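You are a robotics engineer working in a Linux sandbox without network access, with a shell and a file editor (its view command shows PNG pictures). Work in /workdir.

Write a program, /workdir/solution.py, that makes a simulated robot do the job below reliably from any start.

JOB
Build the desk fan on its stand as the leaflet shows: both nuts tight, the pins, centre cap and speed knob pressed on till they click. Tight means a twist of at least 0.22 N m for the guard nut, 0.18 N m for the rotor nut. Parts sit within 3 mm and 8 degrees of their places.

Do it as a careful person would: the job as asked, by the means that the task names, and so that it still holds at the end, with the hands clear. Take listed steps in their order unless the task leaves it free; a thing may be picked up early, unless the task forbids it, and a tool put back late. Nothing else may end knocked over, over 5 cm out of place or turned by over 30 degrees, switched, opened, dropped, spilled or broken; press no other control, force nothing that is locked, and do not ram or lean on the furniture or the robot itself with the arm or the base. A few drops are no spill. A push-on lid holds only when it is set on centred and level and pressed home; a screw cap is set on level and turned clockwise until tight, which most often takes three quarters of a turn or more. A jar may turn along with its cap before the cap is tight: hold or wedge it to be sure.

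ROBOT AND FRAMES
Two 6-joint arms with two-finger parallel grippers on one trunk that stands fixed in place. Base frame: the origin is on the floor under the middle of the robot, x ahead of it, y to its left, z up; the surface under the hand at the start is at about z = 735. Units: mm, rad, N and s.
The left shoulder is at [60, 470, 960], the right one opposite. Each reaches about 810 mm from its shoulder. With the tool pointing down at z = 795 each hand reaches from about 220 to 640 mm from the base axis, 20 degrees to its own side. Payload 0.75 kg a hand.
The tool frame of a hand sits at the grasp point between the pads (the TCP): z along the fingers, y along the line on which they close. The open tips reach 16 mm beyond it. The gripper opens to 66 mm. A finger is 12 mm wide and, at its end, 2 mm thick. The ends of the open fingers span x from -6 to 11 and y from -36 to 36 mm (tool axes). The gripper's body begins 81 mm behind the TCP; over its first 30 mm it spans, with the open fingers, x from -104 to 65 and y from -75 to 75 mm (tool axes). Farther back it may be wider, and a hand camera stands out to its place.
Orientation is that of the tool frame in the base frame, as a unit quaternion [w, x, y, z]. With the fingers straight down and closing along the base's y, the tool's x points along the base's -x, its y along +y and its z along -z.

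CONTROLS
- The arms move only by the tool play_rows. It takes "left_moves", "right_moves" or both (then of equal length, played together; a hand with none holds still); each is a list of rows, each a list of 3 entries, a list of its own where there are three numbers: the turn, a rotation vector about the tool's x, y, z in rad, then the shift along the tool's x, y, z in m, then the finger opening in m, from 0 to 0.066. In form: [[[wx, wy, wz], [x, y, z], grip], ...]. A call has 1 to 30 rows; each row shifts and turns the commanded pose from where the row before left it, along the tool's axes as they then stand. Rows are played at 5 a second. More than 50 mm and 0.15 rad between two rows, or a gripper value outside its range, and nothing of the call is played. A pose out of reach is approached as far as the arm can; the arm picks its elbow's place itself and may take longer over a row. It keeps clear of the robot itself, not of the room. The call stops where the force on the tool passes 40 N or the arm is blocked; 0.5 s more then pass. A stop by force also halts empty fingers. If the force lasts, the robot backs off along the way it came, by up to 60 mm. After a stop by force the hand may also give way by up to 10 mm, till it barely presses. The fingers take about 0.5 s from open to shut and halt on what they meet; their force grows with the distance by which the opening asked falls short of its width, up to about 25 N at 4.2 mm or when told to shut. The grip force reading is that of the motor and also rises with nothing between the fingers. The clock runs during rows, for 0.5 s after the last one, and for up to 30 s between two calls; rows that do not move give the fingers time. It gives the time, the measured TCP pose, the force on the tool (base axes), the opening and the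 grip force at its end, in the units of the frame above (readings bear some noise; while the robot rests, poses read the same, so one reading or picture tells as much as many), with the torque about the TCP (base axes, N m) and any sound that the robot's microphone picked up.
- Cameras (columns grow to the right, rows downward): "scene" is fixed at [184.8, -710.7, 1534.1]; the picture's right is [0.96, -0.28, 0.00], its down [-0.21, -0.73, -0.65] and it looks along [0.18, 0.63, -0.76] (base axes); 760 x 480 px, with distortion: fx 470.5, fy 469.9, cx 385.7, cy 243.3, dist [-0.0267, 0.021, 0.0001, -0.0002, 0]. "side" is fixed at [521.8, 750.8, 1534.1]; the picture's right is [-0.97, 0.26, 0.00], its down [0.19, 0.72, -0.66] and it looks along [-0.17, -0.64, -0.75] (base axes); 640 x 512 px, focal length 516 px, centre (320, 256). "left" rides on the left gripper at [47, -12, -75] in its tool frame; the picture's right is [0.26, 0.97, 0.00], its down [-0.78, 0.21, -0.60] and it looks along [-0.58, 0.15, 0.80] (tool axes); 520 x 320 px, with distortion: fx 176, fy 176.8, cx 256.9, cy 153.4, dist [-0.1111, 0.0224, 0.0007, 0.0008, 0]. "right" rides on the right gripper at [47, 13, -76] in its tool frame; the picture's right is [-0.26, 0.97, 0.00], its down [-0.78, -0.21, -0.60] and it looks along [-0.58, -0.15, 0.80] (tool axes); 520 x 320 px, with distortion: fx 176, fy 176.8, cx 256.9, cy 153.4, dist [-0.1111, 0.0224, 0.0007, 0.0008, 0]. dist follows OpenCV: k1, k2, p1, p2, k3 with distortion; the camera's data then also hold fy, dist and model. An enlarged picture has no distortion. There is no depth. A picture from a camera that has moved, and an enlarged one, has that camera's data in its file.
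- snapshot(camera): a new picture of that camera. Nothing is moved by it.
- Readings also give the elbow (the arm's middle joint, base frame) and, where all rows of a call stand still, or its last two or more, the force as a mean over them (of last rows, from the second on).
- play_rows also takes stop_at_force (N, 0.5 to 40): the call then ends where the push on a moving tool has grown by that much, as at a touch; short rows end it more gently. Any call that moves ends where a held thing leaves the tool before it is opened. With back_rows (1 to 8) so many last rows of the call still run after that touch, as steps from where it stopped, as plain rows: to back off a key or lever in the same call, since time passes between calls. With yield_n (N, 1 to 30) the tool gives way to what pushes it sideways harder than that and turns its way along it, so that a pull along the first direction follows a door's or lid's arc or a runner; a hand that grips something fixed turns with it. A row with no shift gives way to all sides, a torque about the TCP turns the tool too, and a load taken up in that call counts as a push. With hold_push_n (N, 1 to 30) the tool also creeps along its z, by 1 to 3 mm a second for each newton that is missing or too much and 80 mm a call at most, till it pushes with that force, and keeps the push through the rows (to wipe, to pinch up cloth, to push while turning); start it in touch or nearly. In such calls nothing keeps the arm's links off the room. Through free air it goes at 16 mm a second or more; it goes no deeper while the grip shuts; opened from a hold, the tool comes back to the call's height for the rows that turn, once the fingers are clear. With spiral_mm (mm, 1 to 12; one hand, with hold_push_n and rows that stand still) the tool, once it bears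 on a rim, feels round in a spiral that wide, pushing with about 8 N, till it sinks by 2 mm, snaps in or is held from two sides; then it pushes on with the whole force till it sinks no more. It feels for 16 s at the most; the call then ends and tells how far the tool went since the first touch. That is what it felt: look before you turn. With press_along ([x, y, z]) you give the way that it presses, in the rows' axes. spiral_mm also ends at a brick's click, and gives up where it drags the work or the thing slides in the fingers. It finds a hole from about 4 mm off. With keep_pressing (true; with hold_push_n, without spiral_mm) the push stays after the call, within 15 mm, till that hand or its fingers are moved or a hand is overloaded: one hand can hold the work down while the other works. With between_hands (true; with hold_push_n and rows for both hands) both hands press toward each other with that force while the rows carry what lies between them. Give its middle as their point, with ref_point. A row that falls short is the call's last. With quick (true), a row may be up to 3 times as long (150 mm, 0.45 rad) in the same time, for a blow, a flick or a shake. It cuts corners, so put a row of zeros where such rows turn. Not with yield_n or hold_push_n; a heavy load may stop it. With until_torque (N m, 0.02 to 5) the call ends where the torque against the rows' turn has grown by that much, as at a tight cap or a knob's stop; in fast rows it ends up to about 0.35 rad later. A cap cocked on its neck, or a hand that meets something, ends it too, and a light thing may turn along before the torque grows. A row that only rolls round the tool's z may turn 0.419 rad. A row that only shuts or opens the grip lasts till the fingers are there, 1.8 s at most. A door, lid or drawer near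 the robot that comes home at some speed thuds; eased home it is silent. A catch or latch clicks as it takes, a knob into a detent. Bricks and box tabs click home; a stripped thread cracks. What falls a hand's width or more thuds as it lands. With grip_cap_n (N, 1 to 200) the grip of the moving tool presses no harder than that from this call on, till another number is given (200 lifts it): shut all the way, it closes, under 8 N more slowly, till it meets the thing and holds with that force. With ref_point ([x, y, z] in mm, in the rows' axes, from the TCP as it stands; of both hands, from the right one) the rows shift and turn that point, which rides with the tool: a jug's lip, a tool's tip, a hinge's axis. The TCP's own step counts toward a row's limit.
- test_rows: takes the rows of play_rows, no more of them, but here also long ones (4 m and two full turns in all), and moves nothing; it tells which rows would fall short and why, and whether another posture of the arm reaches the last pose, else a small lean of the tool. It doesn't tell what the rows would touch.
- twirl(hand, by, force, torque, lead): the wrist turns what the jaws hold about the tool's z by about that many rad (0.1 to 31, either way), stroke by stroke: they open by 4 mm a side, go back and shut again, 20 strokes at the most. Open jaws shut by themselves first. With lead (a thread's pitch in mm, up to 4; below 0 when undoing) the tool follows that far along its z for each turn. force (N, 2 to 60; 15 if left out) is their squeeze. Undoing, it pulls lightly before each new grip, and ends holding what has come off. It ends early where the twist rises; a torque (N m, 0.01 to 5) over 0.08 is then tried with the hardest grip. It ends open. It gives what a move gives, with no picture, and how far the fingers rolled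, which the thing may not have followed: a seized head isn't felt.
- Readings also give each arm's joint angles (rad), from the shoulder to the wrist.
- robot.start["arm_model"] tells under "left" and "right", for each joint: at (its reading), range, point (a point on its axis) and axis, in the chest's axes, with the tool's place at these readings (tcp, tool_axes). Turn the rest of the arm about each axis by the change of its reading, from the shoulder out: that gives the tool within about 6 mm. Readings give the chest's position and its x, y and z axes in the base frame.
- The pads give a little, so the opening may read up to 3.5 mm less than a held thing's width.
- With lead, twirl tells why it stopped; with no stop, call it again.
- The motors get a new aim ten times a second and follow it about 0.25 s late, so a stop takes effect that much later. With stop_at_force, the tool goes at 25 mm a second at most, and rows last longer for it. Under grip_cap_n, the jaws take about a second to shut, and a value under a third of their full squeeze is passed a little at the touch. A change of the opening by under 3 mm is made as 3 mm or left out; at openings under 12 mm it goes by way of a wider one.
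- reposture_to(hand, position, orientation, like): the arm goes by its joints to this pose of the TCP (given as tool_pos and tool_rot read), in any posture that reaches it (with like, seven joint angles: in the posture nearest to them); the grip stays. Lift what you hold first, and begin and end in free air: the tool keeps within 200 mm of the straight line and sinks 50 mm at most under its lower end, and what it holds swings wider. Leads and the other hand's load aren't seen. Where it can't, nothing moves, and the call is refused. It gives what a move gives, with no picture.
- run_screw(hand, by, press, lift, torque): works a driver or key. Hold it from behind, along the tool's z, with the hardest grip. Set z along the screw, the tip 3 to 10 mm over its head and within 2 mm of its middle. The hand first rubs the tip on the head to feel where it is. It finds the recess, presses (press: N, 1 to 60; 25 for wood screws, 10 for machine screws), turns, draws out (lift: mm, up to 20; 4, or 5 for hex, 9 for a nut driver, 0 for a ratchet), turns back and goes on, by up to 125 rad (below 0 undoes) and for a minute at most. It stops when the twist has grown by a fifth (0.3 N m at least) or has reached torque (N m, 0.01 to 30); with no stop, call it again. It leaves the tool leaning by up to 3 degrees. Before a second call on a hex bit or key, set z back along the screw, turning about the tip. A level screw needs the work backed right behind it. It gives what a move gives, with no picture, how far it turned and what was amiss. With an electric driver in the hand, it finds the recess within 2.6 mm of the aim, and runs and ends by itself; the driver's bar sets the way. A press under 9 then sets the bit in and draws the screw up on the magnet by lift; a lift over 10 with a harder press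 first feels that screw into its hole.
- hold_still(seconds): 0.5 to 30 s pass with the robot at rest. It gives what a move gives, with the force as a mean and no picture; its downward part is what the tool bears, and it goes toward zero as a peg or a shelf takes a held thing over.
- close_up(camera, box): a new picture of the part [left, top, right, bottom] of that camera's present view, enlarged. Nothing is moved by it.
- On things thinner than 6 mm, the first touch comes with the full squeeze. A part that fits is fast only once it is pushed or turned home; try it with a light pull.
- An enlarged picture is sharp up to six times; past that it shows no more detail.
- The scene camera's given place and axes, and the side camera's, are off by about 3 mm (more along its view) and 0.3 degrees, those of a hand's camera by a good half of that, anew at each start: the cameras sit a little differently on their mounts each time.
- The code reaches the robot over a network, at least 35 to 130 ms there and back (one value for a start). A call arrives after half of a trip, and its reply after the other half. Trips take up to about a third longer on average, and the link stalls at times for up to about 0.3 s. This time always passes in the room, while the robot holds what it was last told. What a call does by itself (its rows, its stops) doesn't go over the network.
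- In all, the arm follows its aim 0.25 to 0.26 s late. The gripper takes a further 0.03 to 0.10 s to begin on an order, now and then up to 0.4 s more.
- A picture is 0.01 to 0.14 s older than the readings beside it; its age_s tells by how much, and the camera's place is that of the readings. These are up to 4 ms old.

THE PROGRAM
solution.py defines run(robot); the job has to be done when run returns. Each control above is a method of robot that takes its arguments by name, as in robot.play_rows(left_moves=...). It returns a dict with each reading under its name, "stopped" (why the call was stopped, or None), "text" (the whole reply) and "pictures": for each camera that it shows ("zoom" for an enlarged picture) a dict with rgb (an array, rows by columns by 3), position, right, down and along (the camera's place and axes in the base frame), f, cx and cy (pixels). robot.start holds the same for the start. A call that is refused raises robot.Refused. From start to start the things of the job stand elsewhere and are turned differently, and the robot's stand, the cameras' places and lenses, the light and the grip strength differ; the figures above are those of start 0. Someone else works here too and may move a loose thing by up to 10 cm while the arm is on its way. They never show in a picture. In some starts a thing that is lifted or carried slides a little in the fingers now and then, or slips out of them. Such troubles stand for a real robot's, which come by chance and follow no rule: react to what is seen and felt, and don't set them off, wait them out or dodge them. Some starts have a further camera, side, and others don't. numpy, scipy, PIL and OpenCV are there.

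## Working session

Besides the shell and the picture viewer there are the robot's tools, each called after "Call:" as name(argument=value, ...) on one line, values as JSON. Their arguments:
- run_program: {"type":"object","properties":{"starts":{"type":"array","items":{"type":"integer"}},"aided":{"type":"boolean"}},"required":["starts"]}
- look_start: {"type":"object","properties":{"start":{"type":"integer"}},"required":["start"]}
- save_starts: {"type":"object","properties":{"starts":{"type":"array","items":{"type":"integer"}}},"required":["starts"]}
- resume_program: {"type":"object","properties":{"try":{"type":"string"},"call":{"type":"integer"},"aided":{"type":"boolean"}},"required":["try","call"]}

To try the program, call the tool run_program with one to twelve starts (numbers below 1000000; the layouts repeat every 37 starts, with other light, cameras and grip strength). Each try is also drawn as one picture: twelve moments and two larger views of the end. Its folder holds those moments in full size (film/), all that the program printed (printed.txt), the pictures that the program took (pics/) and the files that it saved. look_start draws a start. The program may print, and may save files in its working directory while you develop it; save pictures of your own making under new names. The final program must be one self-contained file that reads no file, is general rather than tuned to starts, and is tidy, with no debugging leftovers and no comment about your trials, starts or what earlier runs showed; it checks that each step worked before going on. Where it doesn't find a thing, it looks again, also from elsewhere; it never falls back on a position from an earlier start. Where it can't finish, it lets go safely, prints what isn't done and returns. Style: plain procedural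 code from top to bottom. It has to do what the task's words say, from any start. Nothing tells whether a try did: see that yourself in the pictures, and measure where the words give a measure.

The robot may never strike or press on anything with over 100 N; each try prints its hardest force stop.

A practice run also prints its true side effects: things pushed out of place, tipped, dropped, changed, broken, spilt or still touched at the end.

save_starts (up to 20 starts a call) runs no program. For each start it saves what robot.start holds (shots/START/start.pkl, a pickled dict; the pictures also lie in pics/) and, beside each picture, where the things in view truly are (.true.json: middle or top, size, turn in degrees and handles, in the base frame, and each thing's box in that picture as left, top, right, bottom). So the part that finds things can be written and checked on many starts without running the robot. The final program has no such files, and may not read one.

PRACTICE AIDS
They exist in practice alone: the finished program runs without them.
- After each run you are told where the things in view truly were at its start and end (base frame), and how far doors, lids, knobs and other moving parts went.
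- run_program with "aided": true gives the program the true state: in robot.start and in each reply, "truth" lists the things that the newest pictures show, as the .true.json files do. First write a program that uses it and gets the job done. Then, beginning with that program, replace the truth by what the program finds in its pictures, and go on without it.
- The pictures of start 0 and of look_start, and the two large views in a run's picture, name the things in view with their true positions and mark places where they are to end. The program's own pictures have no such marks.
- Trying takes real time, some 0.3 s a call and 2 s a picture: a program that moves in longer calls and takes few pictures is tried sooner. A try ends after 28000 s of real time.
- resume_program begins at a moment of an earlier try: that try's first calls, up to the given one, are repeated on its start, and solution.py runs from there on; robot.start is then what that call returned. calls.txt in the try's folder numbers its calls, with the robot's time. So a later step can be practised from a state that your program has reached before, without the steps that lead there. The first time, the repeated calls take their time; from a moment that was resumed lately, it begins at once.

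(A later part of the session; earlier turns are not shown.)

```bash
cd /workdir && cat dev/src/50_motion.py dev/src/55_looking.py dev/src/57_survey.py
```

```text
# ---------------------------------------------------------------- moving an arm

# the joints that a small correction may move together
JOINT_SETS = ([0, 1, 2, 3, 4, 5], [0, 2, 3, 4, 5], [0, 1, 3, 4, 5], [0, 3, 4, 5], [0, 2, 5], [2, 4], [0, 5])


def joints_to(hand, T, slack=0.0):
    """What the joints will read when the tool truly stands at T; NaN where they pass their limits by over slack."""
    q = joints_for(hand, T @ inv(NODES[hand]["pose"])) - NODES[hand + " arm"]["pose"]
    return np.where(((q > LOWEST - slack) & (q < HIGHEST + slack)).all(-1, keepdims=True), q, np.nan)


def true_tool(hand, q):
    return tool_at(hand, q + NODES[hand + " arm"]["pose"]) @ NODES[hand]["pose"]


def between(A, B, step=10.0):
    """Poses on the straight way from A to B, without A."""
    way = gap(A, B)
    n = int(np.ceil(max(norm(way[:3]) / step, norm(way[3:]) * 250 / step, 1e-6)))
    return [nudged(A, way * k / n) for k in range(1, n + 1)]


def send(hand, aims, opening=None, **options):
    """Plays joint aims, split into rows that are short enough."""
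    arm, rows = ARMS[hand], []
    arm["opening"] = arm["opening"] if opening is None else opening
    for aim in aims:
        for n in itertools.count(1):
            poses = [tool_at(hand, arm["aim"] + (aim - arm["aim"]) * k / n) for k in range(n + 1)]
            piece = [row_between(A, B, arm["opening"]) for A, B in zip(poses, poses[1:])]
            if all(norm(turn) < 0.145 and norm(shift) < 0.045 for turn, shift, _ in piece):
                break
        rows, arm["aim"] = rows + piece, aim
    for k in range(0, len(rows), 30):
        reply = JOB.robot.play_rows(**{hand + "_moves": rows[k:k + 30]}, **options)
        take_readings(reply)
        if reply["stopped"]:
            arm["aim"] = arm["q"]
            break
    return reply


def rebase(hand, known=False):
    """In free air the aim lies within the joints' play, on a side that may be known; all beyond is drift."""
    arm, play = ARMS[hand], play_at(ARMS[hand]["q"])
    arm["side"] = np.where(known, arm["side"], np.clip((arm["aim"] - arm["q"] - SAG) / play, -1, 1))
    arm["aim"] = arm["q"] + SAG + arm["side"] * play


def lead(hand, path, opening=None, rest=0):
    """Leads the joints along a path of readings, with aims that are ahead of it by their play."""
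    arm, aims = ARMS[hand], []
    for last, q in zip([arm["q"]] + path, path):
        arm["side"] = arm["side"] + np.clip(abs(q - last) / 0.002, 0, 1) * (np.sign(q - last) - arm["side"])
        aims.append(q + SAG + arm["side"] * play_at(q))
    return send(hand, aims + aims[-1:] * rest, opening)


def follow(hand, path, opening=None, rest=0):
    """Moves through free air."""
    arm, start = ARMS[hand], ARMS[hand]["q"]
    reply = lead(hand, path, opening, rest)
    if reply["stopped"]:
        raise Trouble(f"the {hand} arm was stopped: {reply['stopped']}")
    known = abs(arm["q"] - start) > 0.0015
    if len(path) == 1:
        arm["side"] = np.sign(arm["q"] - start)
    rebase(hand, known)
    if "out of reach" in reply["text"] and norm(gap(tool_at(hand, arm["q"]), tool_at(hand, path[-1]))[:3]) > 5:
        raise Trouble(f"the {hand} arm fell short")


def path_through(hand, poses):
    path = joints_to(hand, np.array(poses), 0.06)
    if np.isnan(path).any():
        raise Trouble(f"out of the {hand} arm's reach")
    return list(path)


def slide_to(hand, T, step=15.0, opening=None, rest=0):
    return follow(hand, path_through(hand, between(where(hand), T, step)), opening, rest)


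def push_to(hand, T, step=3.0):
    """Like slide_to, but the tool may be held back on its way."""
    lead(hand, path_through(hand, between(where(hand), T, step)), rest=1)


def bear(hand, force, point=TIP):
    """Makes the soft joints press this point of the tool straight down with so many N, and with nothing else."""
    arm = ARMS[hand]
    twist = -force * jacobian(hand, arm["q"], apply(tool_at(hand, arm["q"]), point))[2] / 1000 / STIFFNESS
    arm["side"] = np.clip(2 * twist / play_at(arm["q"]), -1, 1)
    aim = arm["q"] + SAG + arm["side"] * play_at(arm["q"]) + twist
    rows = 1 + int(norm(gap(tool_at(hand, arm["aim"]), tool_at(hand, aim))[:3]) / 6)
    return send(hand, [*np.linspace(arm["aim"], aim, rows + 1)[1:], aim])


def press(hand, point, forces, sink):
    """Bears down with one force after the other, till something clicks, or the tool's point has sunk by so many mm
    or slips aside."""
    start = apply(where(hand), point)
    for force in forces:
        went = apply(where(hand), point) - start
        if JOB.clicks or -went[2] >= sink or norm(went[:2]) > 3.5 or bear(hand, force, point)["stopped"]:
            break
        say("bear", force, ARMS[hand]["force"], apply(where(hand), point) - start)  # dev


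def settle(hand, T, within=(0.7, 1.5, 0.8), point=(0, 0, 0)):
    """Corrects the tool until its point is at T within so many mm sideways, mm in height and degrees. Gives up where
    something holds the tool up."""
    arm, heights = ARMS[hand], [0, 0]
    weights = 1 / np.array([within[0]] * 2 + [within[1]] + [within[2] * DEG] * 3)
    for _ in range(6):
        miss = gap(where(hand) @ frame(point), T @ frame(point))
        if norm(miss[:3]) > 20:
            raise Trouble(f"the {hand} hand is far from where it should be")
        if norm(miss[:2]) < within[0] and abs(miss[2]) < within[1] and norm(miss[3:]) < within[2] * DEG:
            return True
        heights.append(-miss[2])
        if min(heights[-3:]) > within[1] and heights[-1] > 0.7 * heights[-3]:
            break
        miss[2] *= not -within[1] < miss[2] < 0
        J = jacobian(hand, arm["q"], apply(tool_at(hand, arm["q"]), point)) * weights[:, None]
        steps, costs = np.zeros((len(JOINT_SETS), 6)), []
        for step, free in zip(steps, JOINT_SETS):
            step[free] = np.linalg.solve(J[:, free].T @ J[:, free] + np.eye(len(free)) / 0.03 ** 2,
                                         J[:, free].T @ (miss * weights))
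            doubt = (0.15 * play_at(arm["q"]) * abs(np.sign(step) - arm["side"]) + 0.0004) * (step != 0)
            costs.append(norm(miss * weights - J @ step) ** 2 + norm(J * doubt) ** 2)
        follow(hand, [arm["q"] + 0.8 * steps[np.argmin(costs)]])
    return False


def set_fingers(hand, opening, wait=2, **options):
    return send(hand, [ARMS[hand]["aim"]] * wait, opening, **options)


# ---------------------------------------------------------------- looking

def shape_of(name):
    return SHAPES[NODES[name]["kind"]]


def parts():
    return [name for name, node in NODES.items() if "kind" in node]


def mounted():
    return [name for name in parts() if NODES[name]["parent"] not in (None, *HANDS)]


def corners_of(name):
    return apply(where(name), shape_of(name)["edges"][:, :3])


def whole_view(camera):
    return dict(CAMERAS[camera], pose=where(camera + " camera"))


def zoom(camera, points, margin=0.0):
    """An enlarged picture of the points and margin mm around them, or None if they are out of view."""
    view = whole_view(camera)
    depth = apply(inv(view["pose"]), points)[:, 2]
    uv = project(view, points)[depth > 20]
    if not in_view(view, uv).any():
        return None
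    pad = view["f"] * margin / depth[depth > 20].min()
    low, high = np.clip(uv.min(0) - pad, 0, view["size"]), np.clip(uv.max(0) + pad, 0, view["size"])
    half = view["size"] * np.clip(((high - low) / view["size"]).max(), 1 / 6, 1) / 2
    middle = np.clip((low + high) / 2, half, view["size"] - half)
    box = [int(round(v)) for v in (*(middle - half), *(middle + half))]
    picture = JOB.robot.close_up(camera=camera, box=box)["pictures"]["zoom"]
    return dict(view_of(picture, view["pose"]), camera=camera)


def arm_shape(hand):
    """The arm's links and the gripper's body, as far as they hide things from another camera."""
    shape, body = new_shape(), new_shape()
    T, points, _ = linkage(hand, ARMS[hand]["q"] + NODES[hand + " arm"]["pose"])
    for a, b, r in ((points[0] - (0, 0, 150), points[0], 70), (points[0], points[2], 55), (points[2], points[3], 40),
                    (apply(T, (0, 0, -235)), apply(T, (0, 0, -110)), 42)):
        add_tube(shape, a, b, r)
    for x0, x1, y in ((-30, 30, 76), (-106, 65, 25)):
        add_block(body, rectangle(x0, x1, -y, y, -81), (0, 0, -60))
    return joined((shape, np.eye(4)), (body, T))


def robot_parts(camera):
    """The pairs of shape and pose with which the robot may hide things from the camera."""
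    return ([(finger_shape(ARMS[hand]["width"]), where(hand)) for hand in HANDS]
            + [(arm_shape(hand), np.eye(4)) for hand in HANDS if hand != camera])


def screen_for(name, view):
    """All else that may hide the part in this view."""
    eye, target = view["pose"][:3, 3], where(name)[:3, 3]
    placed = robot_parts(view["camera"])
    for other in parts():
        X = where(other)
        share = np.clip((X[:3, 3] - target) @ (eye - target) / norm(eye - target) ** 2, 0, 1)
        sizes = sum(norm(shape_of(n)["edges"][:, :3], axis=1).max() for n in (name, other))
        if other != name and norm(target + share * (eye - target) - X[:3, 3]) < sizes:
            placed.append((shape_of(other), X))
    return joined(*placed)


def measure(name, view, drifts=(), least=0.62, shape=None):
    """Fits the part in the view and, if it is clearly there, takes that in. Where it fits badly, the part may
    have moved by one of the drifts. Gives the fit, or None."""
    if view is None:
        return None
    view["pose"] = where(view["camera"] + " camera")
    X, A = relative(name, view["camera"] + " camera")
    distance = norm(X[:3, 3] - view["pose"][:3, 3])
    sight = unit(X[:3, 3] - view["pose"][:3, 3])
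    size = np.ptp((shape or shape_of(name))["edges"][:, :3], axis=0).max()
    noise = spread(0.12, max(0.15, 20 / size))
    noise[:3, :3] += np.outer(sight, sight) * (max(0.003, 0.25 / size) * distance) ** 2
    if NODES[name].get("kind") in ROUND:
        noise[3:, 3:] += np.outer(X[:3, 2], X[:3, 2]) * 0.1 ** 2
    screen, best = None if shape else screen_for(name, view), {"match": -1}
    for drift in (np.zeros((6, 6)), *drifts):
        cov = A @ JOB.cov @ A.T + turned(drift, where(NODES[name]["parent"])[:3, :3])
        found = fit(shape or shape_of(name), X, 1.5 * cov + noise, [view], screen)
        if best["match"] < 0 or found["match"] > best["match"] + 0.05 or best["surprise"] > 30:
            best = dict(found, drift=drift)
        if best["count"] <= 25 or best["match"] > 0.8 and best["surprise"] < 30:
            break
    good = best["match"] > least and best["count"] > 25 and best["surprise"] < 40
    seen(name, view, shape or shape_of(name), best, screen, good, X)  # dev
    if good:
        loosen(name, best["drift"])
        damp = np.linalg.inv(np.eye(6) + best["info"] @ noise)
        learn(relative(name, view["camera"] + " camera")[1], damp @ best["info"], damp @ best["pull"])
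    return best if good else None


def look(camera, name, *drifts, least=0.62):
    X, A = relative(name, camera + " camera")
    doubt = np.sqrt(np.trace((A @ JOB.cov @ A.T + sum(drifts[:1]))[:3, :3]))
    return measure(name, zoom(camera, corners_of(name), 3 + 2 * doubt), drifts, least)


def on_top(mm, deg):
    """How a thing may drift that stays on what it rests on."""
    return spread((mm, mm, 0), (0, 0, deg))


def fixed_cameras():
    return [camera for camera in CAMERAS if camera not in HANDS]


def find_own_fingers(hand):
    """Where the hand's camera sits, from the outline of the open fingers."""
    shape = dict(finger_shape(ARMS[hand]["width"]), blocks=[])
    return measure(hand, zoom(hand, apply(where(hand), shape["edges"][:, :3]), 3), (), 0.6, shape)


# ---------------------------------------------------------------- finding the parts on the table

CORNER, CELL, CELLS = np.array([150, -640]), np.array([350, 272]), (2, 5)  # the table is searched cell by cell
GRID = np.moveaxis(np.indices(CELL * CELLS), 0, -1) + CORNER
# kind: how many there are; a mark (place, ring radius, colour, radius and colour of a ring around it); yaws to try
LOOKS = {"stand": (1, (0, 0, 96), 15, "dark", 31, "white", np.arange(18) * 20),
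         "rear guard": (1, (0, 0, 43), 89, "white", 116, "wood", np.arange(6) * 15),
         "front guard": (1, (0, 0, 16), 89, "white", 116, "wood", np.arange(6) * 15),
         "rack": (1, (0, 0, 18), 14, "black", 72, "wood", np.arange(9) * 20),
         "cover": (1, (0, 0, 15), 21, "teal", 36, "wood", [0]),
         "blade": (4, (40, -5, 9), 12, "teal", 30, "wood", np.arange(12) * 30),
         "cap": (1, (0, 0, 10), 14, "teal", 26, "wood", [0]),
         "hub": (1, (0, 0, 18), 22, "white", 36, "wood", np.arange(3) * 30),
         "guard nut": (1, (0, 0, 12), 21, "grey", 34, "wood", [0]),
         "rotor nut": (1, (0, 0, 18), 9, "grey", 21, "wood", [0]),
         "knob": (1, (0, 0, 15), 9, "black", 20, "wood", [0]),
         "spacer": (1, (0, 0, 7), 7.5, "brass", 17, "wood", [0]),
         "pin": (4, (0, 0, 6), 3.5, "orange", 14, "wood", np.arange(8) * 45)}


def grown(mask, by):
    return cv2.distanceTransform(np.uint8(~mask), cv2.DIST_L2, 3) <= by * 1.001


def top_view(camera, eye, tiles):
    """The tiles as one picture that looks straight down from the eye, with a pixel for each mm of the table."""
    points = np.dstack([GRID, np.full(GRID.shape[:2], JOB.table + 8)])
    rgb, inmost = np.zeros(points.shape, np.uint8), np.zeros(GRID.shape[:2])
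    for tile in tiles:
        uv = np.float32(project(tile, points))
        inside = np.minimum(uv, tile["size"] - 1 - uv).min(-1)
        rgb[inside > inmost] = np.maximum(cv2.remap(tile["rgb"], uv, None, cv2.INTER_LINEAR), 1)[inside > inmost]
        inmost = np.maximum(inmost, inside)
    masks = colours_in(rgb)
    bare = masks["wood"] & masks["bright"]
    if camera == "scene":
        JOB.edge = CORNER[0] + np.argmax(bare.mean(1) > 0.4 * bare.mean(1).max())
    return dict(masks, filled=grown(~bare, 2), camera=camera, rgb=rgb, size=(CELL * CELLS)[::-1], dist=None,
                pose=frame(eye, np.array([[0, 1, 0], [1, 0, 0], [0, 0, -1]])), f=eye[2] - JOB.table - 8,
                centre=(eye[:2] - CORNER)[::-1])


def scan(camera):
    view, tiles = whole_view(camera), []
    eye = view["pose"][:3, 3]
    for cell in np.ndindex(CELLS):
        (x0, y0), (x1, y1) = CORNER + CELL * cell, CORNER + CELL * cell + CELL
        corners = rectangle(x0, x1, y0, y1, JOB.table + 8)
        if camera not in HANDS or norm(corners.mean(0) - eye) < 560:
            tiles.append(zoom(camera, corners, 2))
    return top_view(camera, eye, [tile for tile in tiles if tile])


def colours_in(rgb):
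    """A mask for each colour, judged against the table's wood so that the light and the camera do not matter."""
    r, g, b = np.moveaxis(np.log(cv2.blur(np.float32(rgb), (3, 3)) + 6), -1, 0)
    warm = (r - g > 0.06) & (b - g < -0.15) & (g > 3.7)
    red, blue, light = (x - np.median(np.r_[x[warm], 0]) for x in (r - g, b - g, g))
    plain = (abs(red + 0.25) < 0.13) & (blue > 0.22) & (rgb[..., 1] > 0)
    return {"wood": (abs(red) < 0.1) & (abs(blue) < 0.18) & (light > -1.1),
            "teal": (red < -0.45) & (abs(blue - 0.32) < 0.17), "brass": (blue < -0.2) & (red < 0.3),
            "orange": (red > 0.2) & (blue < 0.05) & (blue > -2.8 * red),
            "white": plain & (light > 0.22), "dark": plain & (light < 0.22),
            "grey": plain & (abs(light + 0.15) < 0.45), "black": plain & (light < -0.35), "bright": light > -0.5}


def ring_mean(mask, radius):
    n = int(radius + 3)
    kernel = np.float32(np.maximum(2 - abs(np.hypot(*np.mgrid[-n:n + 1, -n:n + 1]) - radius), 0))
    return cv2.filter2D(np.float32(mask), -1, kernel / kernel.sum(), borderType=cv2.BORDER_CONSTANT)


def resting(kind):
    """A part's pose on the table, at the origin."""
    return frame((0, 0, JOB.table + 6.45), about_y(PI / 2)) if kind == "pin" else upright(z=JOB.table)


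def marks_in(view, kind):
    """Where the kind's mark shows in the top view, the clearest first."""
    _, mark, inner, colour, outer, around, _ = LOOKS[kind]
    z = apply(resting(kind), mark)[2]
    scale = view["f"] / (view["pose"][2, 3] - z)
    inside, outside = ring_mean(view[colour], inner * scale), ring_mean(view[around], outer * scale)
    score = cv2.GaussianBlur(inside * (0.4 + outside), (0, 0), 2)
    peaks = (score == cv2.dilate(score, np.ones((int(min(outer, 30)) | 1,) * 2))) & (inside > 0.4) & (outside > 0.22)
    return on_level(view, np.argwhere(peaks)[np.argsort(-score[peaks]), ::-1], z)


def pose_at(view, kind, seed, screen):
    """The best fit of a part of that kind that has its mark near the seed, if about half of it shows."""
    _, mark, *_, yaws = LOOKS[kind]
    reach, turn = (28, 28, 1.5) if kind == "rack" else (5, 5, 1.5), np.ptp(yaws[:2]) / 2.5 + 0.1
    fits = []
    for yaw in yaws:
        X = upright(yaw=yaw * DEG) @ resting(kind)
        arm = X[:3, :3] @ mark
        X, cov = frame(seed - arm, X[:3, :3]), carried(spread(reach, (0.4, 0.4, turn)), -arm)
        start = search(SHAPES[kind], X, cov, [view], screen, 400)
        found = refine(SHAPES[kind], start, X, cov * 2, [view], screen, (4, 3, 2.5, 2.5))
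        shown, whole = (sample(SHAPES[kind], found["pose"], view, cover, 1.5)["P"] for cover in (screen, None))
        u, v = np.round(project(view, apply(found["pose"], shown))).astype(int).T
        filled = view["filled"][v, u].sum() / max(len(u), len(whole) / 2, 1)
        fits.append(dict(found, match=found["match"] * filled ** 2))
    return max(fits, key=lambda f: f["match"] * min(f["count"], 20))


def sightings(view, kind, wanted, taken):
    """Up to so many poses of parts of that kind in the top view, apart from the taken pairs of shape and pose."""
    screen, seeds = joined(*taken, *robot_parts(view["camera"])), marks_in(view, kind)
    seeds = seeds[(distances(joined(*taken), seeds) > 4) & (seeds[:, 0] > JOB.edge - 25)]
    found = []
    for seed in seeds[:wanted + 4]:
        if all(norm(apply(f["pose"], LOOKS[kind][1]) - seed) > 20 for f in found):
            f = pose_at(view, kind, seed, screen)
            say("  seed", kind, seed.round(), round(f["match"], 2), round(f["count"]))  # dev
            found += [f] if f["match"] > 0.6 and f["count"] > 10 else []
        if sum(f["match"] > 0.8 for f in found) == wanted:
            break
    return [f["pose"] for f in sorted(found, key=lambda f: -f["match"])[:wanted]]
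```

```bash
cd /workdir && cat dev/src/60_planning.py dev/src/65_finding.py
```

```text
# ---------------------------------------------------------------- planning grips and ways

# kind: the width between the fingers, the height of the fingertips on the part, and the gap at each open finger
GRIPS = {"stand": (32, 101, 8), "knob": (26, 6, 7), "rear guard": (4, 34, 8), "guard nut": (50, 6, 7),
         "spacer": (20, 4, 7), "hub": (52, 8, 7), "blade": (11, 18, 6), "cover": (52, 7, 7),
         "rotor nut": (28, 6, 7), "front guard": (44, 53, 8), "pin": (13, 4.2, 6), "cap": (38, 3.5, 7)}
TILTS = (0, 15, 28, 38, 47)
# on a lying pin: the fingers' turn from square across it, their roll about it, their place along it, and the width
LYING_GRIPS = ((0, 0, 7, 13), (0, -11, 7, 13), (0, 11, 7, 13), (90, 0, -1, 25), (-22, 0, 6, 16), (22, 0, 6, 16),
               (-70, 0, -1, 25), (70, 0, -1, 25))
LYING_TILTS = (-36, -28, -18, -9, 0, 9, 18, 28, 36, 45)
RELAY = 1.5  # what it costs to put a part down on its way and take it anew


def tips_at(p, yaw, tilt):
    """The tool's pose with the lower corner of its fingertips at the height of p."""
    return pointing(np.add(p, (0, 0, 4 * abs(np.sin(tilt)))), yaw, tilt) @ frame(-TIP)


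def raised(T, mm):
    return frame((0, 0, mm)) @ T


def robot_body(hand):
    """The robot's platform, the arm's own foot, and the place where the other arm is parked."""
    shape, (x, y, z) = new_shape(), SHOULDER[hand]
    add_block(shape, rectangle(-100, 182, -600, 600, z - 228), (0, 0, 100))
    add_disc(shape, z - 128, z - 50, 110, x=x, y=y)
    add_disc(shape, z - 50, z + 50, 62, x=x, y=y)
    add_block(shape, rectangle(-50, 150, -y * 0.25, -y, JOB.table + 240), (0, 0, 330))
    return shape


def hand_balls(opening):
    """Balls (place and radius) that fill the hand."""
    balls = [(x, side * (opening / 2 + y), z, r) for side in (-1, 1)
             for z, x0, x1, y, r in ((15, 0, 7.5, 1, 1), (9, -1.5, 8, 2.3, 2), (1, -3, 8.5, 4.3, 3),
                                     (-9, -5, 9, 6.8, 4.7), (-22, -7, 10, 10, 7), (-42, -17, 16, 14, 10),
                                     (-65, -17, 16, 14, 10))
             for x in (x0, (x0 + x1) / 2, x1)]
    balls += [(x, y, -97, 17) for x in (-16, 16) for y in (-60, -30, 0, 30, 60)]
    balls += [(50, y, -84, 16) for y in (-12, 12)] + [(x, y, -103, 22) for x in (-84, -50) for y in (-8, 8)]
    balls += [(-88, 0, -135, 28), (-45, 0, -135, 28), (0, 0, -135, 42), (0, 0, -185, 38)]
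    return np.array(balls, float)


def distances(shape, points):
    """How far each point lies from the shape's solids."""
    t, out = shape["tubes"], np.full(len(points), 1e3)
    if len(t):
        axis, length = unit(t[:, 3:6] - t[:, :3]), norm(t[:, 3:6] - t[:, :3], axis=1)
        along = points @ axis.T - (t[:, :3] * axis).sum(1)
        square = (points ** 2).sum(1)[:, None] - 2 * points @ t[:, :3].T + (t[:, :3] ** 2).sum(1) - along ** 2
        radius = np.sqrt(np.maximum(square, 0))
        across = np.maximum(radius - t[:, 6:8].max(1), np.where(t[:, 8] > 0, t[:, 8] - radius, -1e3))
        beyond = np.maximum(-along, along - length)
        outside = np.hypot(np.maximum(across, 0), np.maximum(beyond, 0))
        out = (outside + np.minimum(np.maximum(across, beyond), 0)).min(1)
    for planes in shape["blocks"]:
        out = np.minimum(out, (points @ planes[:, :3].T - planes[:, 3]).max(1))
    return out


def standing(*left_out):
    """The pairs of shape and pose of all things in the room."""
    return [(shape_of(name), where(name)) for name in parts() if name not in left_out] + JOB.walls


def obstacles(hand, things):
    """What the hand must keep clear of: each thing's shape, the inverse of its pose, and its size."""
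    return [(shape, inv(X), norm(shape["edges"][:, :3], axis=1).max())
            for shape, X in things + [(robot_body(hand), np.eye(4))]]


def room_around(balls, things, enough=30.0):
    """Each ball's distance to the nearest thing, as far as it is less than enough."""
    room = np.full(len(balls), enough)
    for shape, back, size in things:
        points = apply(back, balls[:, :3])
        near = norm(points, axis=1) < size + balls[:, 3] + enough
        if near.any():
            room[near] = np.minimum(room[near], distances(shape, points[near]) - balls[near, 3])
    return room


def forearm_balls(hand, q):
    _, points, _ = linkage(hand, q)
    return np.c_[np.linspace(points[3], points[2], 6), np.full(6, 40.0)]


def arm_cost(hand, T, rise):
    """How awkward it is for the arm to come down by rise mm to each tool pose; infinite where it cannot."""
    low, high = joints_to(hand, T), joints_to(hand, raised(T, rise))
    elbow = np.minimum(low[..., 2], high[..., 2])
    roll = np.maximum(abs(low), abs(high))[..., [3, 5]].max(-1)
    cost = (12 * np.maximum(0.95 - elbow, 0) ** 2 + 4 * np.maximum(0.6 - low[..., 4], 0)
            + 20 * np.maximum(low[..., 1] - 1.1, 0) + 8 * np.maximum(roll - 2.5, 0)
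            + 0.1 * abs(low[..., 5]) + 2 * np.arccos(np.clip(-T[..., 2, 2], -1, 1)) ** 2)
    return np.where(np.isnan(cost), np.inf, cost)


def crowding(hand, T, opening, things, rise):
    """How tight it is for the hand to come down by rise mm to T with its fingers so far open."""
    balls = hand_balls(opening)
    wanted = np.clip(2 + 0.12 * (15 - balls[:, 2]), 2, 14)
    balls[:, :3] = apply(T, balls[:, :3])
    swept = [balls + (0, 0, z, 0) for z in np.linspace(0, rise, 4)]
    room = room_around(np.concatenate(swept + [forearm_balls(hand, joints_to(hand, T))]), things)
    beside = room[:4 * len(balls)].reshape(4, -1).min(0)
    beside = np.minimum(beside, balls[:, 2] - balls[:, 3] - JOB.table + 2 * (balls[:, 3] < 2.5))
    share = np.r_[beside / wanted, room[4 * len(balls):] / 15]
    least = np.r_[np.where(wanted < 7, 0.2, 0.5), np.full(6, 0.5)]
    return np.inf if (share < least).any() else 3 * max(1.6 - share.min(), 0) ** 2


def grips_on(kind, X):
    """The tool poses, in the part's frame, that hold it as it stands or lies at X, and the widths that they meet."""
    width, height, _ = GRIPS[kind]
    tilts, turns = np.array(TILTS) * DEG, np.arange(24) * PI / 12
    if lean_of(X) > 45 * DEG:
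        heading, grips = np.arctan2(-X[1, 2], -X[0, 2]), []
        for (turn, roll, along, width), flip, tilt in itertools.product(LYING_GRIPS, (0, PI), LYING_TILTS):
            T = tips_at((*apply(X, (0, 0, along))[:2], JOB.table + 3), heading + turn * DEG + flip, tilt * DEG)
            grips.append((upright(yaw=roll * DEG) @ inv(X) @ T, width))
    elif kind == "blade":
        grips = [(tips_at((0, 0, height), k * PI / 2, tilt), (width, 6.4)[k % 2]) for k in range(4) for tilt in tilts]
    elif kind == "rear guard":
        grips = [(upright(yaw=turn) @ tips_at((89, 0, height), side * PI / 2, tilt), width)
                 for turn in turns[np.isin(np.arange(24) % 6, (0, 1, 5))] for side in (-1, 1) for tilt in tilts]
    else:
        centred = frame((2.5 * (kind in TIGHT), 0, 0))  # a nut's axis has to be that of the wrist
        grips = [(tips_at((0, 0, height), turn, tilt) @ centred, width) for turn in turns for tilt in tilts]
    return np.array([T for T, _ in grips]), np.array([w for _, w in grips], float)


def holding_costs(poses, grips, openings, things, rise, head_start=0.0, span=np.inf):
    """The cost of each hand, pose of the part and grip. Only those are worked out that, with their head start,
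    come within span of the best; the others count as infinite."""
    tools, known, things = poses[:, None] @ grips, {}, [obstacles(hand, things) for hand in HANDS]
    cost = np.array([arm_cost(hand, tools, rise) for hand in HANDS])
    for hand, T in JOB.tried:
        cost[HANDS.index(hand)] += 1.5 * (norm((tools - T)[..., :3, :] * [300, 300, 300, 1], axis=(-2, -1)) < 90)
    total, best, out = cost + head_start, np.inf, np.full(cost.shape, np.inf)
    for h, p, g in zip(*np.unravel_index(np.argsort(total, None), total.shape)):
        if total[h, p, g] >= best + span:
            break
        key = (h, openings[g], *np.round(tools[p, g, :3].ravel(), 1))
        if key not in known:
            known[key] = crowding(HANDS[h], tools[p, g], openings[g], things[h], rise)
        out[h, p, g] = cost[h, p, g] + known[key]
        best = min(best, total[h, p, g] + known[key])
    return out


def taking_costs(name, things):
    """The grips on the part, their widths, the openings for them, and the cost of each hand and grip."""
    kind, X = NODES[name]["kind"], where(name)
    grips, widths = grips_on(kind, X)
    openings = np.minimum(widths + 2 * GRIPS[kind][2], 66)
    return grips, widths, openings, holding_costs(X[None], grips, openings, things + [(shape_of(name), X)], 35)


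def footprint(shape, X):
    """The outline of a thing on the table's map."""
    return cv2.convexHull(np.int32(apply(X, shape["edges"][:, :3])[:, 1::-1] - CORNER[::-1]))


def free_spots(name):
    """Poses in which the part could rest on the table the way it last did, and what each adds to the cost."""
    X, free = NODES[name]["rest"], JOB.ground.copy()
    for shape, Y in standing(name) + JOB.planned:
        cv2.fillConvexPoly(free, footprint(shape, Y), 0)
    (v, u), radius = cv2.minEnclosingCircle(footprint(shape_of(name), X))
    middle = np.r_[CORNER + (u, v), 0]
    room = cv2.distanceTransform(free, cv2.DIST_L2, 3)[::25, ::25] - radius
    places, room = np.c_[GRID[::25, ::25][room > 14], np.zeros((room > 14).sum())], room[room > 14]
    turns = np.array([upright(yaw=k * PI / 6) @ moved(X, -middle) for k in range(12)])
    detour = 0.001 * norm((places - where(name)[:3, 3])[:, :2], axis=1) + 0.02 * np.maximum(40 - room, 0)
    return (frame(places)[:, None] @ turns).reshape(-1, 4, 4), np.repeat(detour, len(turns))


def plan(name, goals, rise, straight=False, aside=False, relay=RELAY):
    """The easiest way to take the part to one of the goals, or to a spot on the table if it is easier to go on
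    from there (with aside, in any case). With straight, only a grip along its axis will do at the goal."""
    others = standing(name)
    grips, widths, openings, taking = taking_costs(name, others)
    askew = np.arcsin(np.minimum(abs(grips[:, 2, 1]), 1))
    taking += askew + 5 * np.sin(2 * askew)
    barred = np.where((askew > 0.1) | straight & (grips[:, 2, 2] > -0.999), np.inf, 0)
    putting = holding_costs(goals, grips, widths + 8, [] if aside else others, rise, barred, 6) + barred

    def best_of(total, poses, final):
        h, p, g = np.unravel_index(total.argmin(), total.shape)
        return {"cost": total.min(), "hand": HANDS[h], "grip": grips[g], "width": widths[g], "opening": openings[g],
                "goal": poses[p], "index": p, "final": final}

    best, onward = best_of(taking + putting + (np.inf if aside else 0), goals, True), putting.min(1, keepdims=True)
    if best["cost"] <= taking.min() + onward.min() + relay:
        return best
    spots, detour = free_spots(name)
    reach = np.array([arm_cost(hand, spots[:, None] @ grips, 35) for hand in HANDS])
    for onward in (onward, onward.min(0, keepdims=True)):  # failing all else, the other hand goes on from there
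        least = (taking + reach).min((0, 2)) + (reach + onward).min((0, 2)) + detour + relay
        for k in np.argsort(least)[:400]:
            if least[k] + 0.3 >= best["cost"]:
                break
            spot = spots[k:k + 1]
            second = (holding_costs(spot, grips, openings, others + JOB.planned, 35, onward, 0) + onward).min()
            first = holding_costs(spot, grips, openings, others, 35, taking + second, 0) + taking
            best = min(best, best_of(first + second + detour[k] + relay, spot, False), key=lambda way: way["cost"])
        if best["cost"] < np.inf:
            break
    return best


def held_by(hand):
    return next((name for name in parts() if NODES[name]["parent"] == hand), None)


def way_is_clear(hand, path, opening, things, margin):
    balls, load = hand_balls(opening), held_by(hand)
    if load:
        points = apply(NODES[load]["pose"], skin_of(shape_of(load)))
        balls = np.r_[balls, np.c_[points, np.zeros(len(points))]]
    for a, b in zip(path, path[1:]):
        swept = []
        for q in np.linspace(a, b, 2 + int(norm(b - a) / 0.04)):
            swept += [np.c_[apply(true_tool(hand, q), balls[:, :3]), balls[:, 3]], forearm_balls(hand, q)]
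        swept = np.concatenate(swept)
        if min(room_around(swept, things).min(), (swept[:, 2] - swept[:, 3]).min() - JOB.table) < margin:
            return False
    return True


def skin_of(shape):
    """Some points spread over the shape."""
    edges = shape["edges"]
    total = np.cumsum(norm(edges[:, :3] - edges[:, 3:6], axis=1) + 1e-6)
    marks = np.linspace(0, total[-1], 120, endpoint=False)
    index = np.searchsorted(total, marks)
    share = ((total[index] - marks) / np.diff(total, prepend=0)[index])[:, None]
    return edges[index, :3] * share + edges[index, 3:6] * (1 - share)


def column(hand, T, rise):
    """Joint readings from T up by rise. Where the arm gets too short, the tool leans toward it or the column ends."""
    path, toward = [], unit(np.cross((0, 0, 1), SHOULDER[hand] - T[:3, 3]))
    for z in np.linspace(0, rise, 1 + int(np.ceil(rise / 25))):
        leaning = [nudged(T, np.r_[0, 0, z, lean * DEG * toward]) for lean in range(1 + int(z / 4))]
        q = joints_to(hand, np.array(leaning), 0.06 * (z < 30))
        if not np.isnan(q).all():
            path.append(q[np.nanargmax(np.minimum(q[:, 2], 0.65))])
        elif path:
            break
    return path


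def travel(hand, T, opening=None):
    """Goes up, across and down to T, as low as is clear."""
    start, things = where(hand), obstacles(hand, standing(held_by(hand)))
    widest = max(ARMS[hand]["opening"], opening or 0)
    path_through(hand, [T])
    if norm(gap(start, T) * [1, 1, 0, 60, 60, 60]) < 14:
        return slide_to(hand, T, 12, opening, rest=1)
    home = joints_to(hand, pointing((350, 290 * SIDE[hand], JOB.table + 330), -0.55 * SIDE[hand], 20 * DEG))
    for margin, via in itertools.product((14, 5), ([], [home])):
        for level in np.arange(min(start[2, 3], T[2, 3]), JOB.table + 380, 20):
            rising = [ARMS[hand]["q"]] + column(hand, start, max(level - start[2, 3], 0))[1:]
            sinking = column(hand, T, max(level - T[2, 3], 0))[::-1]
            if way_is_clear(hand, rising[-1:] + via + sinking[:1], widest, things, margin):
                return follow(hand, rising[1:] + via + sinking, opening, rest=1)
    raise Trouble(f"no clear way for the {hand} arm")


def parking(hand):
    """The pose in which the arm is folded over the robot's own stand, out of the cameras' way."""
    return pointing((60, 240 * SIDE[hand], JOB.table + 260), -PI / 2 * SIDE[hand])


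def is_parked(hand):
    return norm(gap(where(hand), parking(hand))[:3]) < 40


def park(hand):
    if not is_parked(hand):
        travel(hand, parking(hand))


def other_hand(hand):
    return HANDS[1 - HANDS.index(hand)]


# ---------------------------------------------------------------- surveying the table

ON_TABLE = spread((1e3, 1e3, 0.1), (0.05, 0.05, 1e3))
PATROL = ((400, -0.95), (380, -0.45), (260, -0.2), (470, -0.7), (470, -0.2), (330, 0.15), (300, -1.1))


def names_of(kind):
    count = LOOKS[kind][0]
    return [kind] if count == 1 else [f"{kind} {k + 1}" for k in range(count)]


def rest_on_table(name):
    """Takes in that the part rests on the table."""
    X, rest = where(name), resting(NODES[name]["kind"])
    axis = unit(X[:3, 2] * [1, 1, 0]) if lean_of(rest) > 1 else np.array([0, 0, 1.0])
    pose = frame((*X[:2, 3], rest[2, 3]), rot(np.cross(X[:3, 2], axis)) @ X[:3, :3])
    pin_down(name, None, pose, spread((1e3, 1e3, 0.2), (2, 2, 1e3)) if lean_of(rest) > 1 else ON_TABLE)
    NODES[name]["rest"] = where(name)


def spotted(name, kind, X, camera):
    """Takes in that the camera has shown the part at X."""
    eye = where(camera + " camera")
    sight = unit(apply(inv(eye), X[:3, 3]))
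    cov = spread(1.5, 5)
    cov[:3, :3] += np.outer(sight, sight) * 20 ** 2
    if name not in NODES:
        add_node(name, None, X, cov, kind=kind)
    put_node(name, camera + " camera", inv(eye) @ X, cov)
    hang(name, None)
    rest_on_table(name)


def search_near(camera, name, reach, least):
    """Searches round about for a thing on the table, with all that is on it. Gives whether it was found."""
    X, (_, mark, *_, yaws), shape = where(name), LOOKS[NODES[name]["kind"]], shape_of(name)
    view = zoom(camera, corners_of(name), 3 * reach)
    if view is None:
        return False
    if name == "stand":
        shape = joined(*[(shape_of(other), inv(X) @ where(other)) for other in [name] + mounted()])
    middle, screen = frame(apply(X, mark)), joined(*robot_parts(camera))
    cov = spread((reach, reach, 1.5), (0.5, 0.5, np.ptp(yaws[:2]) / 2.5 + 0.1))
    best = max((fit(shape, middle @ upright(yaw=yaw * DEG) @ inv(middle) @ X, cov, [view], screen) for yaw in yaws),
               key=lambda found: found["match"] * min(found["count"], 100))
    say("SEARCH", name, camera, best["match"], best["count"], gap(X, best["pose"]))  # dev
    if best["match"] > least and best["count"] > 40:
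        spotted(name, NODES[name]["kind"], best["pose"], camera)
        return True
    return False


def top_views():
    """Views of the table, first from the fixed cameras and then from the hands; the arms keep out of them."""
    for hand in HANDS:
        park(hand)
    for camera in fixed_cameras():
        yield scan(camera)
    for (radius, heading), hand in itertools.product(PATROL, HANDS):
        heading *= SIDE[hand]
        park(other_hand(hand))
        travel(hand, pointing(apply(upright(*SHOULDER[hand][:2], JOB.table, heading), (radius, 0, 250)), heading), 66)
        yield scan(hand)


def find(names):
    """Searches the table for these parts, from as many places as it takes. Gives those that it did not find."""
    missing = list(names)
    for view in top_views():
        for kind in LOOKS:
            wanted = [name for name in names_of(kind) if name in missing]
            taken = [(shape_of(name), where(name)) for name in parts() if name not in missing]
            for name, X in zip(wanted, sightings(view, kind, len(wanted), taken) if wanted else ()):
                spotted(name, kind, X, view["camera"])
                missing.remove(name)
        if not missing:
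            break
    return missing


def calibrate(hand):
    """Learns how the arm's readings err, by looking at the stand and the guards from several postures."""
    park(other_hand(hand))
    for name, turn, height in (("stand", 0.5, 220), ("stand", -0.5, 280), ("guard", 0.0, 160)):
        if name == "guard":
            name = min(("rear guard", "front guard"), key=lambda n: norm(where(n)[:3, 3] - SHOULDER[hand]))
        target = where(name)[:3, 3]
        heading = np.arctan2(*(target - SHOULDER[hand])[1::-1]) + turn
        poses = [pointing(apply(upright(*target, heading), (-back, 0, height)), heading, tilt * DEG)
                 for back, tilt in ((90, 0), (140, 10), (200, 15), (270, 25), (340, 30))]
        things = obstacles(hand, standing())
        for T in poses:
            if arm_cost(hand, T, 0) < 1.5 and crowding(hand, T, 66, things, 0) < 0.1:
                travel(hand, T)
                for large in (name, *sorted({"stand", "rear guard", "front guard"} - {name})):
                    look(hand, large)
                break


def map_ground(view):
    """Notes where the table is bare or has only parts on it, and the leaflet's board behind them."""
    free, first = np.uint8(view["wood"]), JOB.edge - CORNER[0]
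    for name in parts():
        outline = cv2.convexHull(np.int32(project(view, corners_of(name))))
        cv2.fillConvexPoly(free, outline, 1)
        cv2.polylines(free, [outline], True, 1, 14)
    free = cv2.medianBlur(free, 5)
    free[:first] = 0
    JOB.ground = free
    bulky = cv2.morphologyEx(np.uint8((view["rgb"][..., 0] > 0) & (free == 0)), cv2.MORPH_OPEN, np.ones((25, 25)))
    behind = bulky[first + 300:, ::20]
    foot = np.where(behind.any(0) & (free[first:first + 300, ::20].mean(0) > 0.5), behind.argmax(0), np.nan)
    for k in np.flatnonzero(abs(np.diff(foot)) < 8):
        wall = new_shape()
        add_block(wall, rectangle(0, 20, -5, 25, 0), (70, 0, 290))
        JOB.walls.append((wall, upright(JOB.edge + 300 + foot[k:k + 2].min(), CORNER[1] + 20 * k, JOB.table)))


def survey():
    for hand in HANDS:
        find_own_fingers(hand)
    large = ["stand", "rear guard", "front guard"]
    missing = find(large)
    if missing:
        raise Trouble("could not find the " + ", ".join(missing))
    for camera, name in itertools.product(fixed_cameras(), large):
        look(camera, name)
    for hand in HANDS:
        calibrate(hand)
    missing = find([name for kind in LOOKS for name in names_of(kind) if name not in large])
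    for hand in HANDS:
        park(hand)
    map_ground(scan("scene"))
    return missing
```

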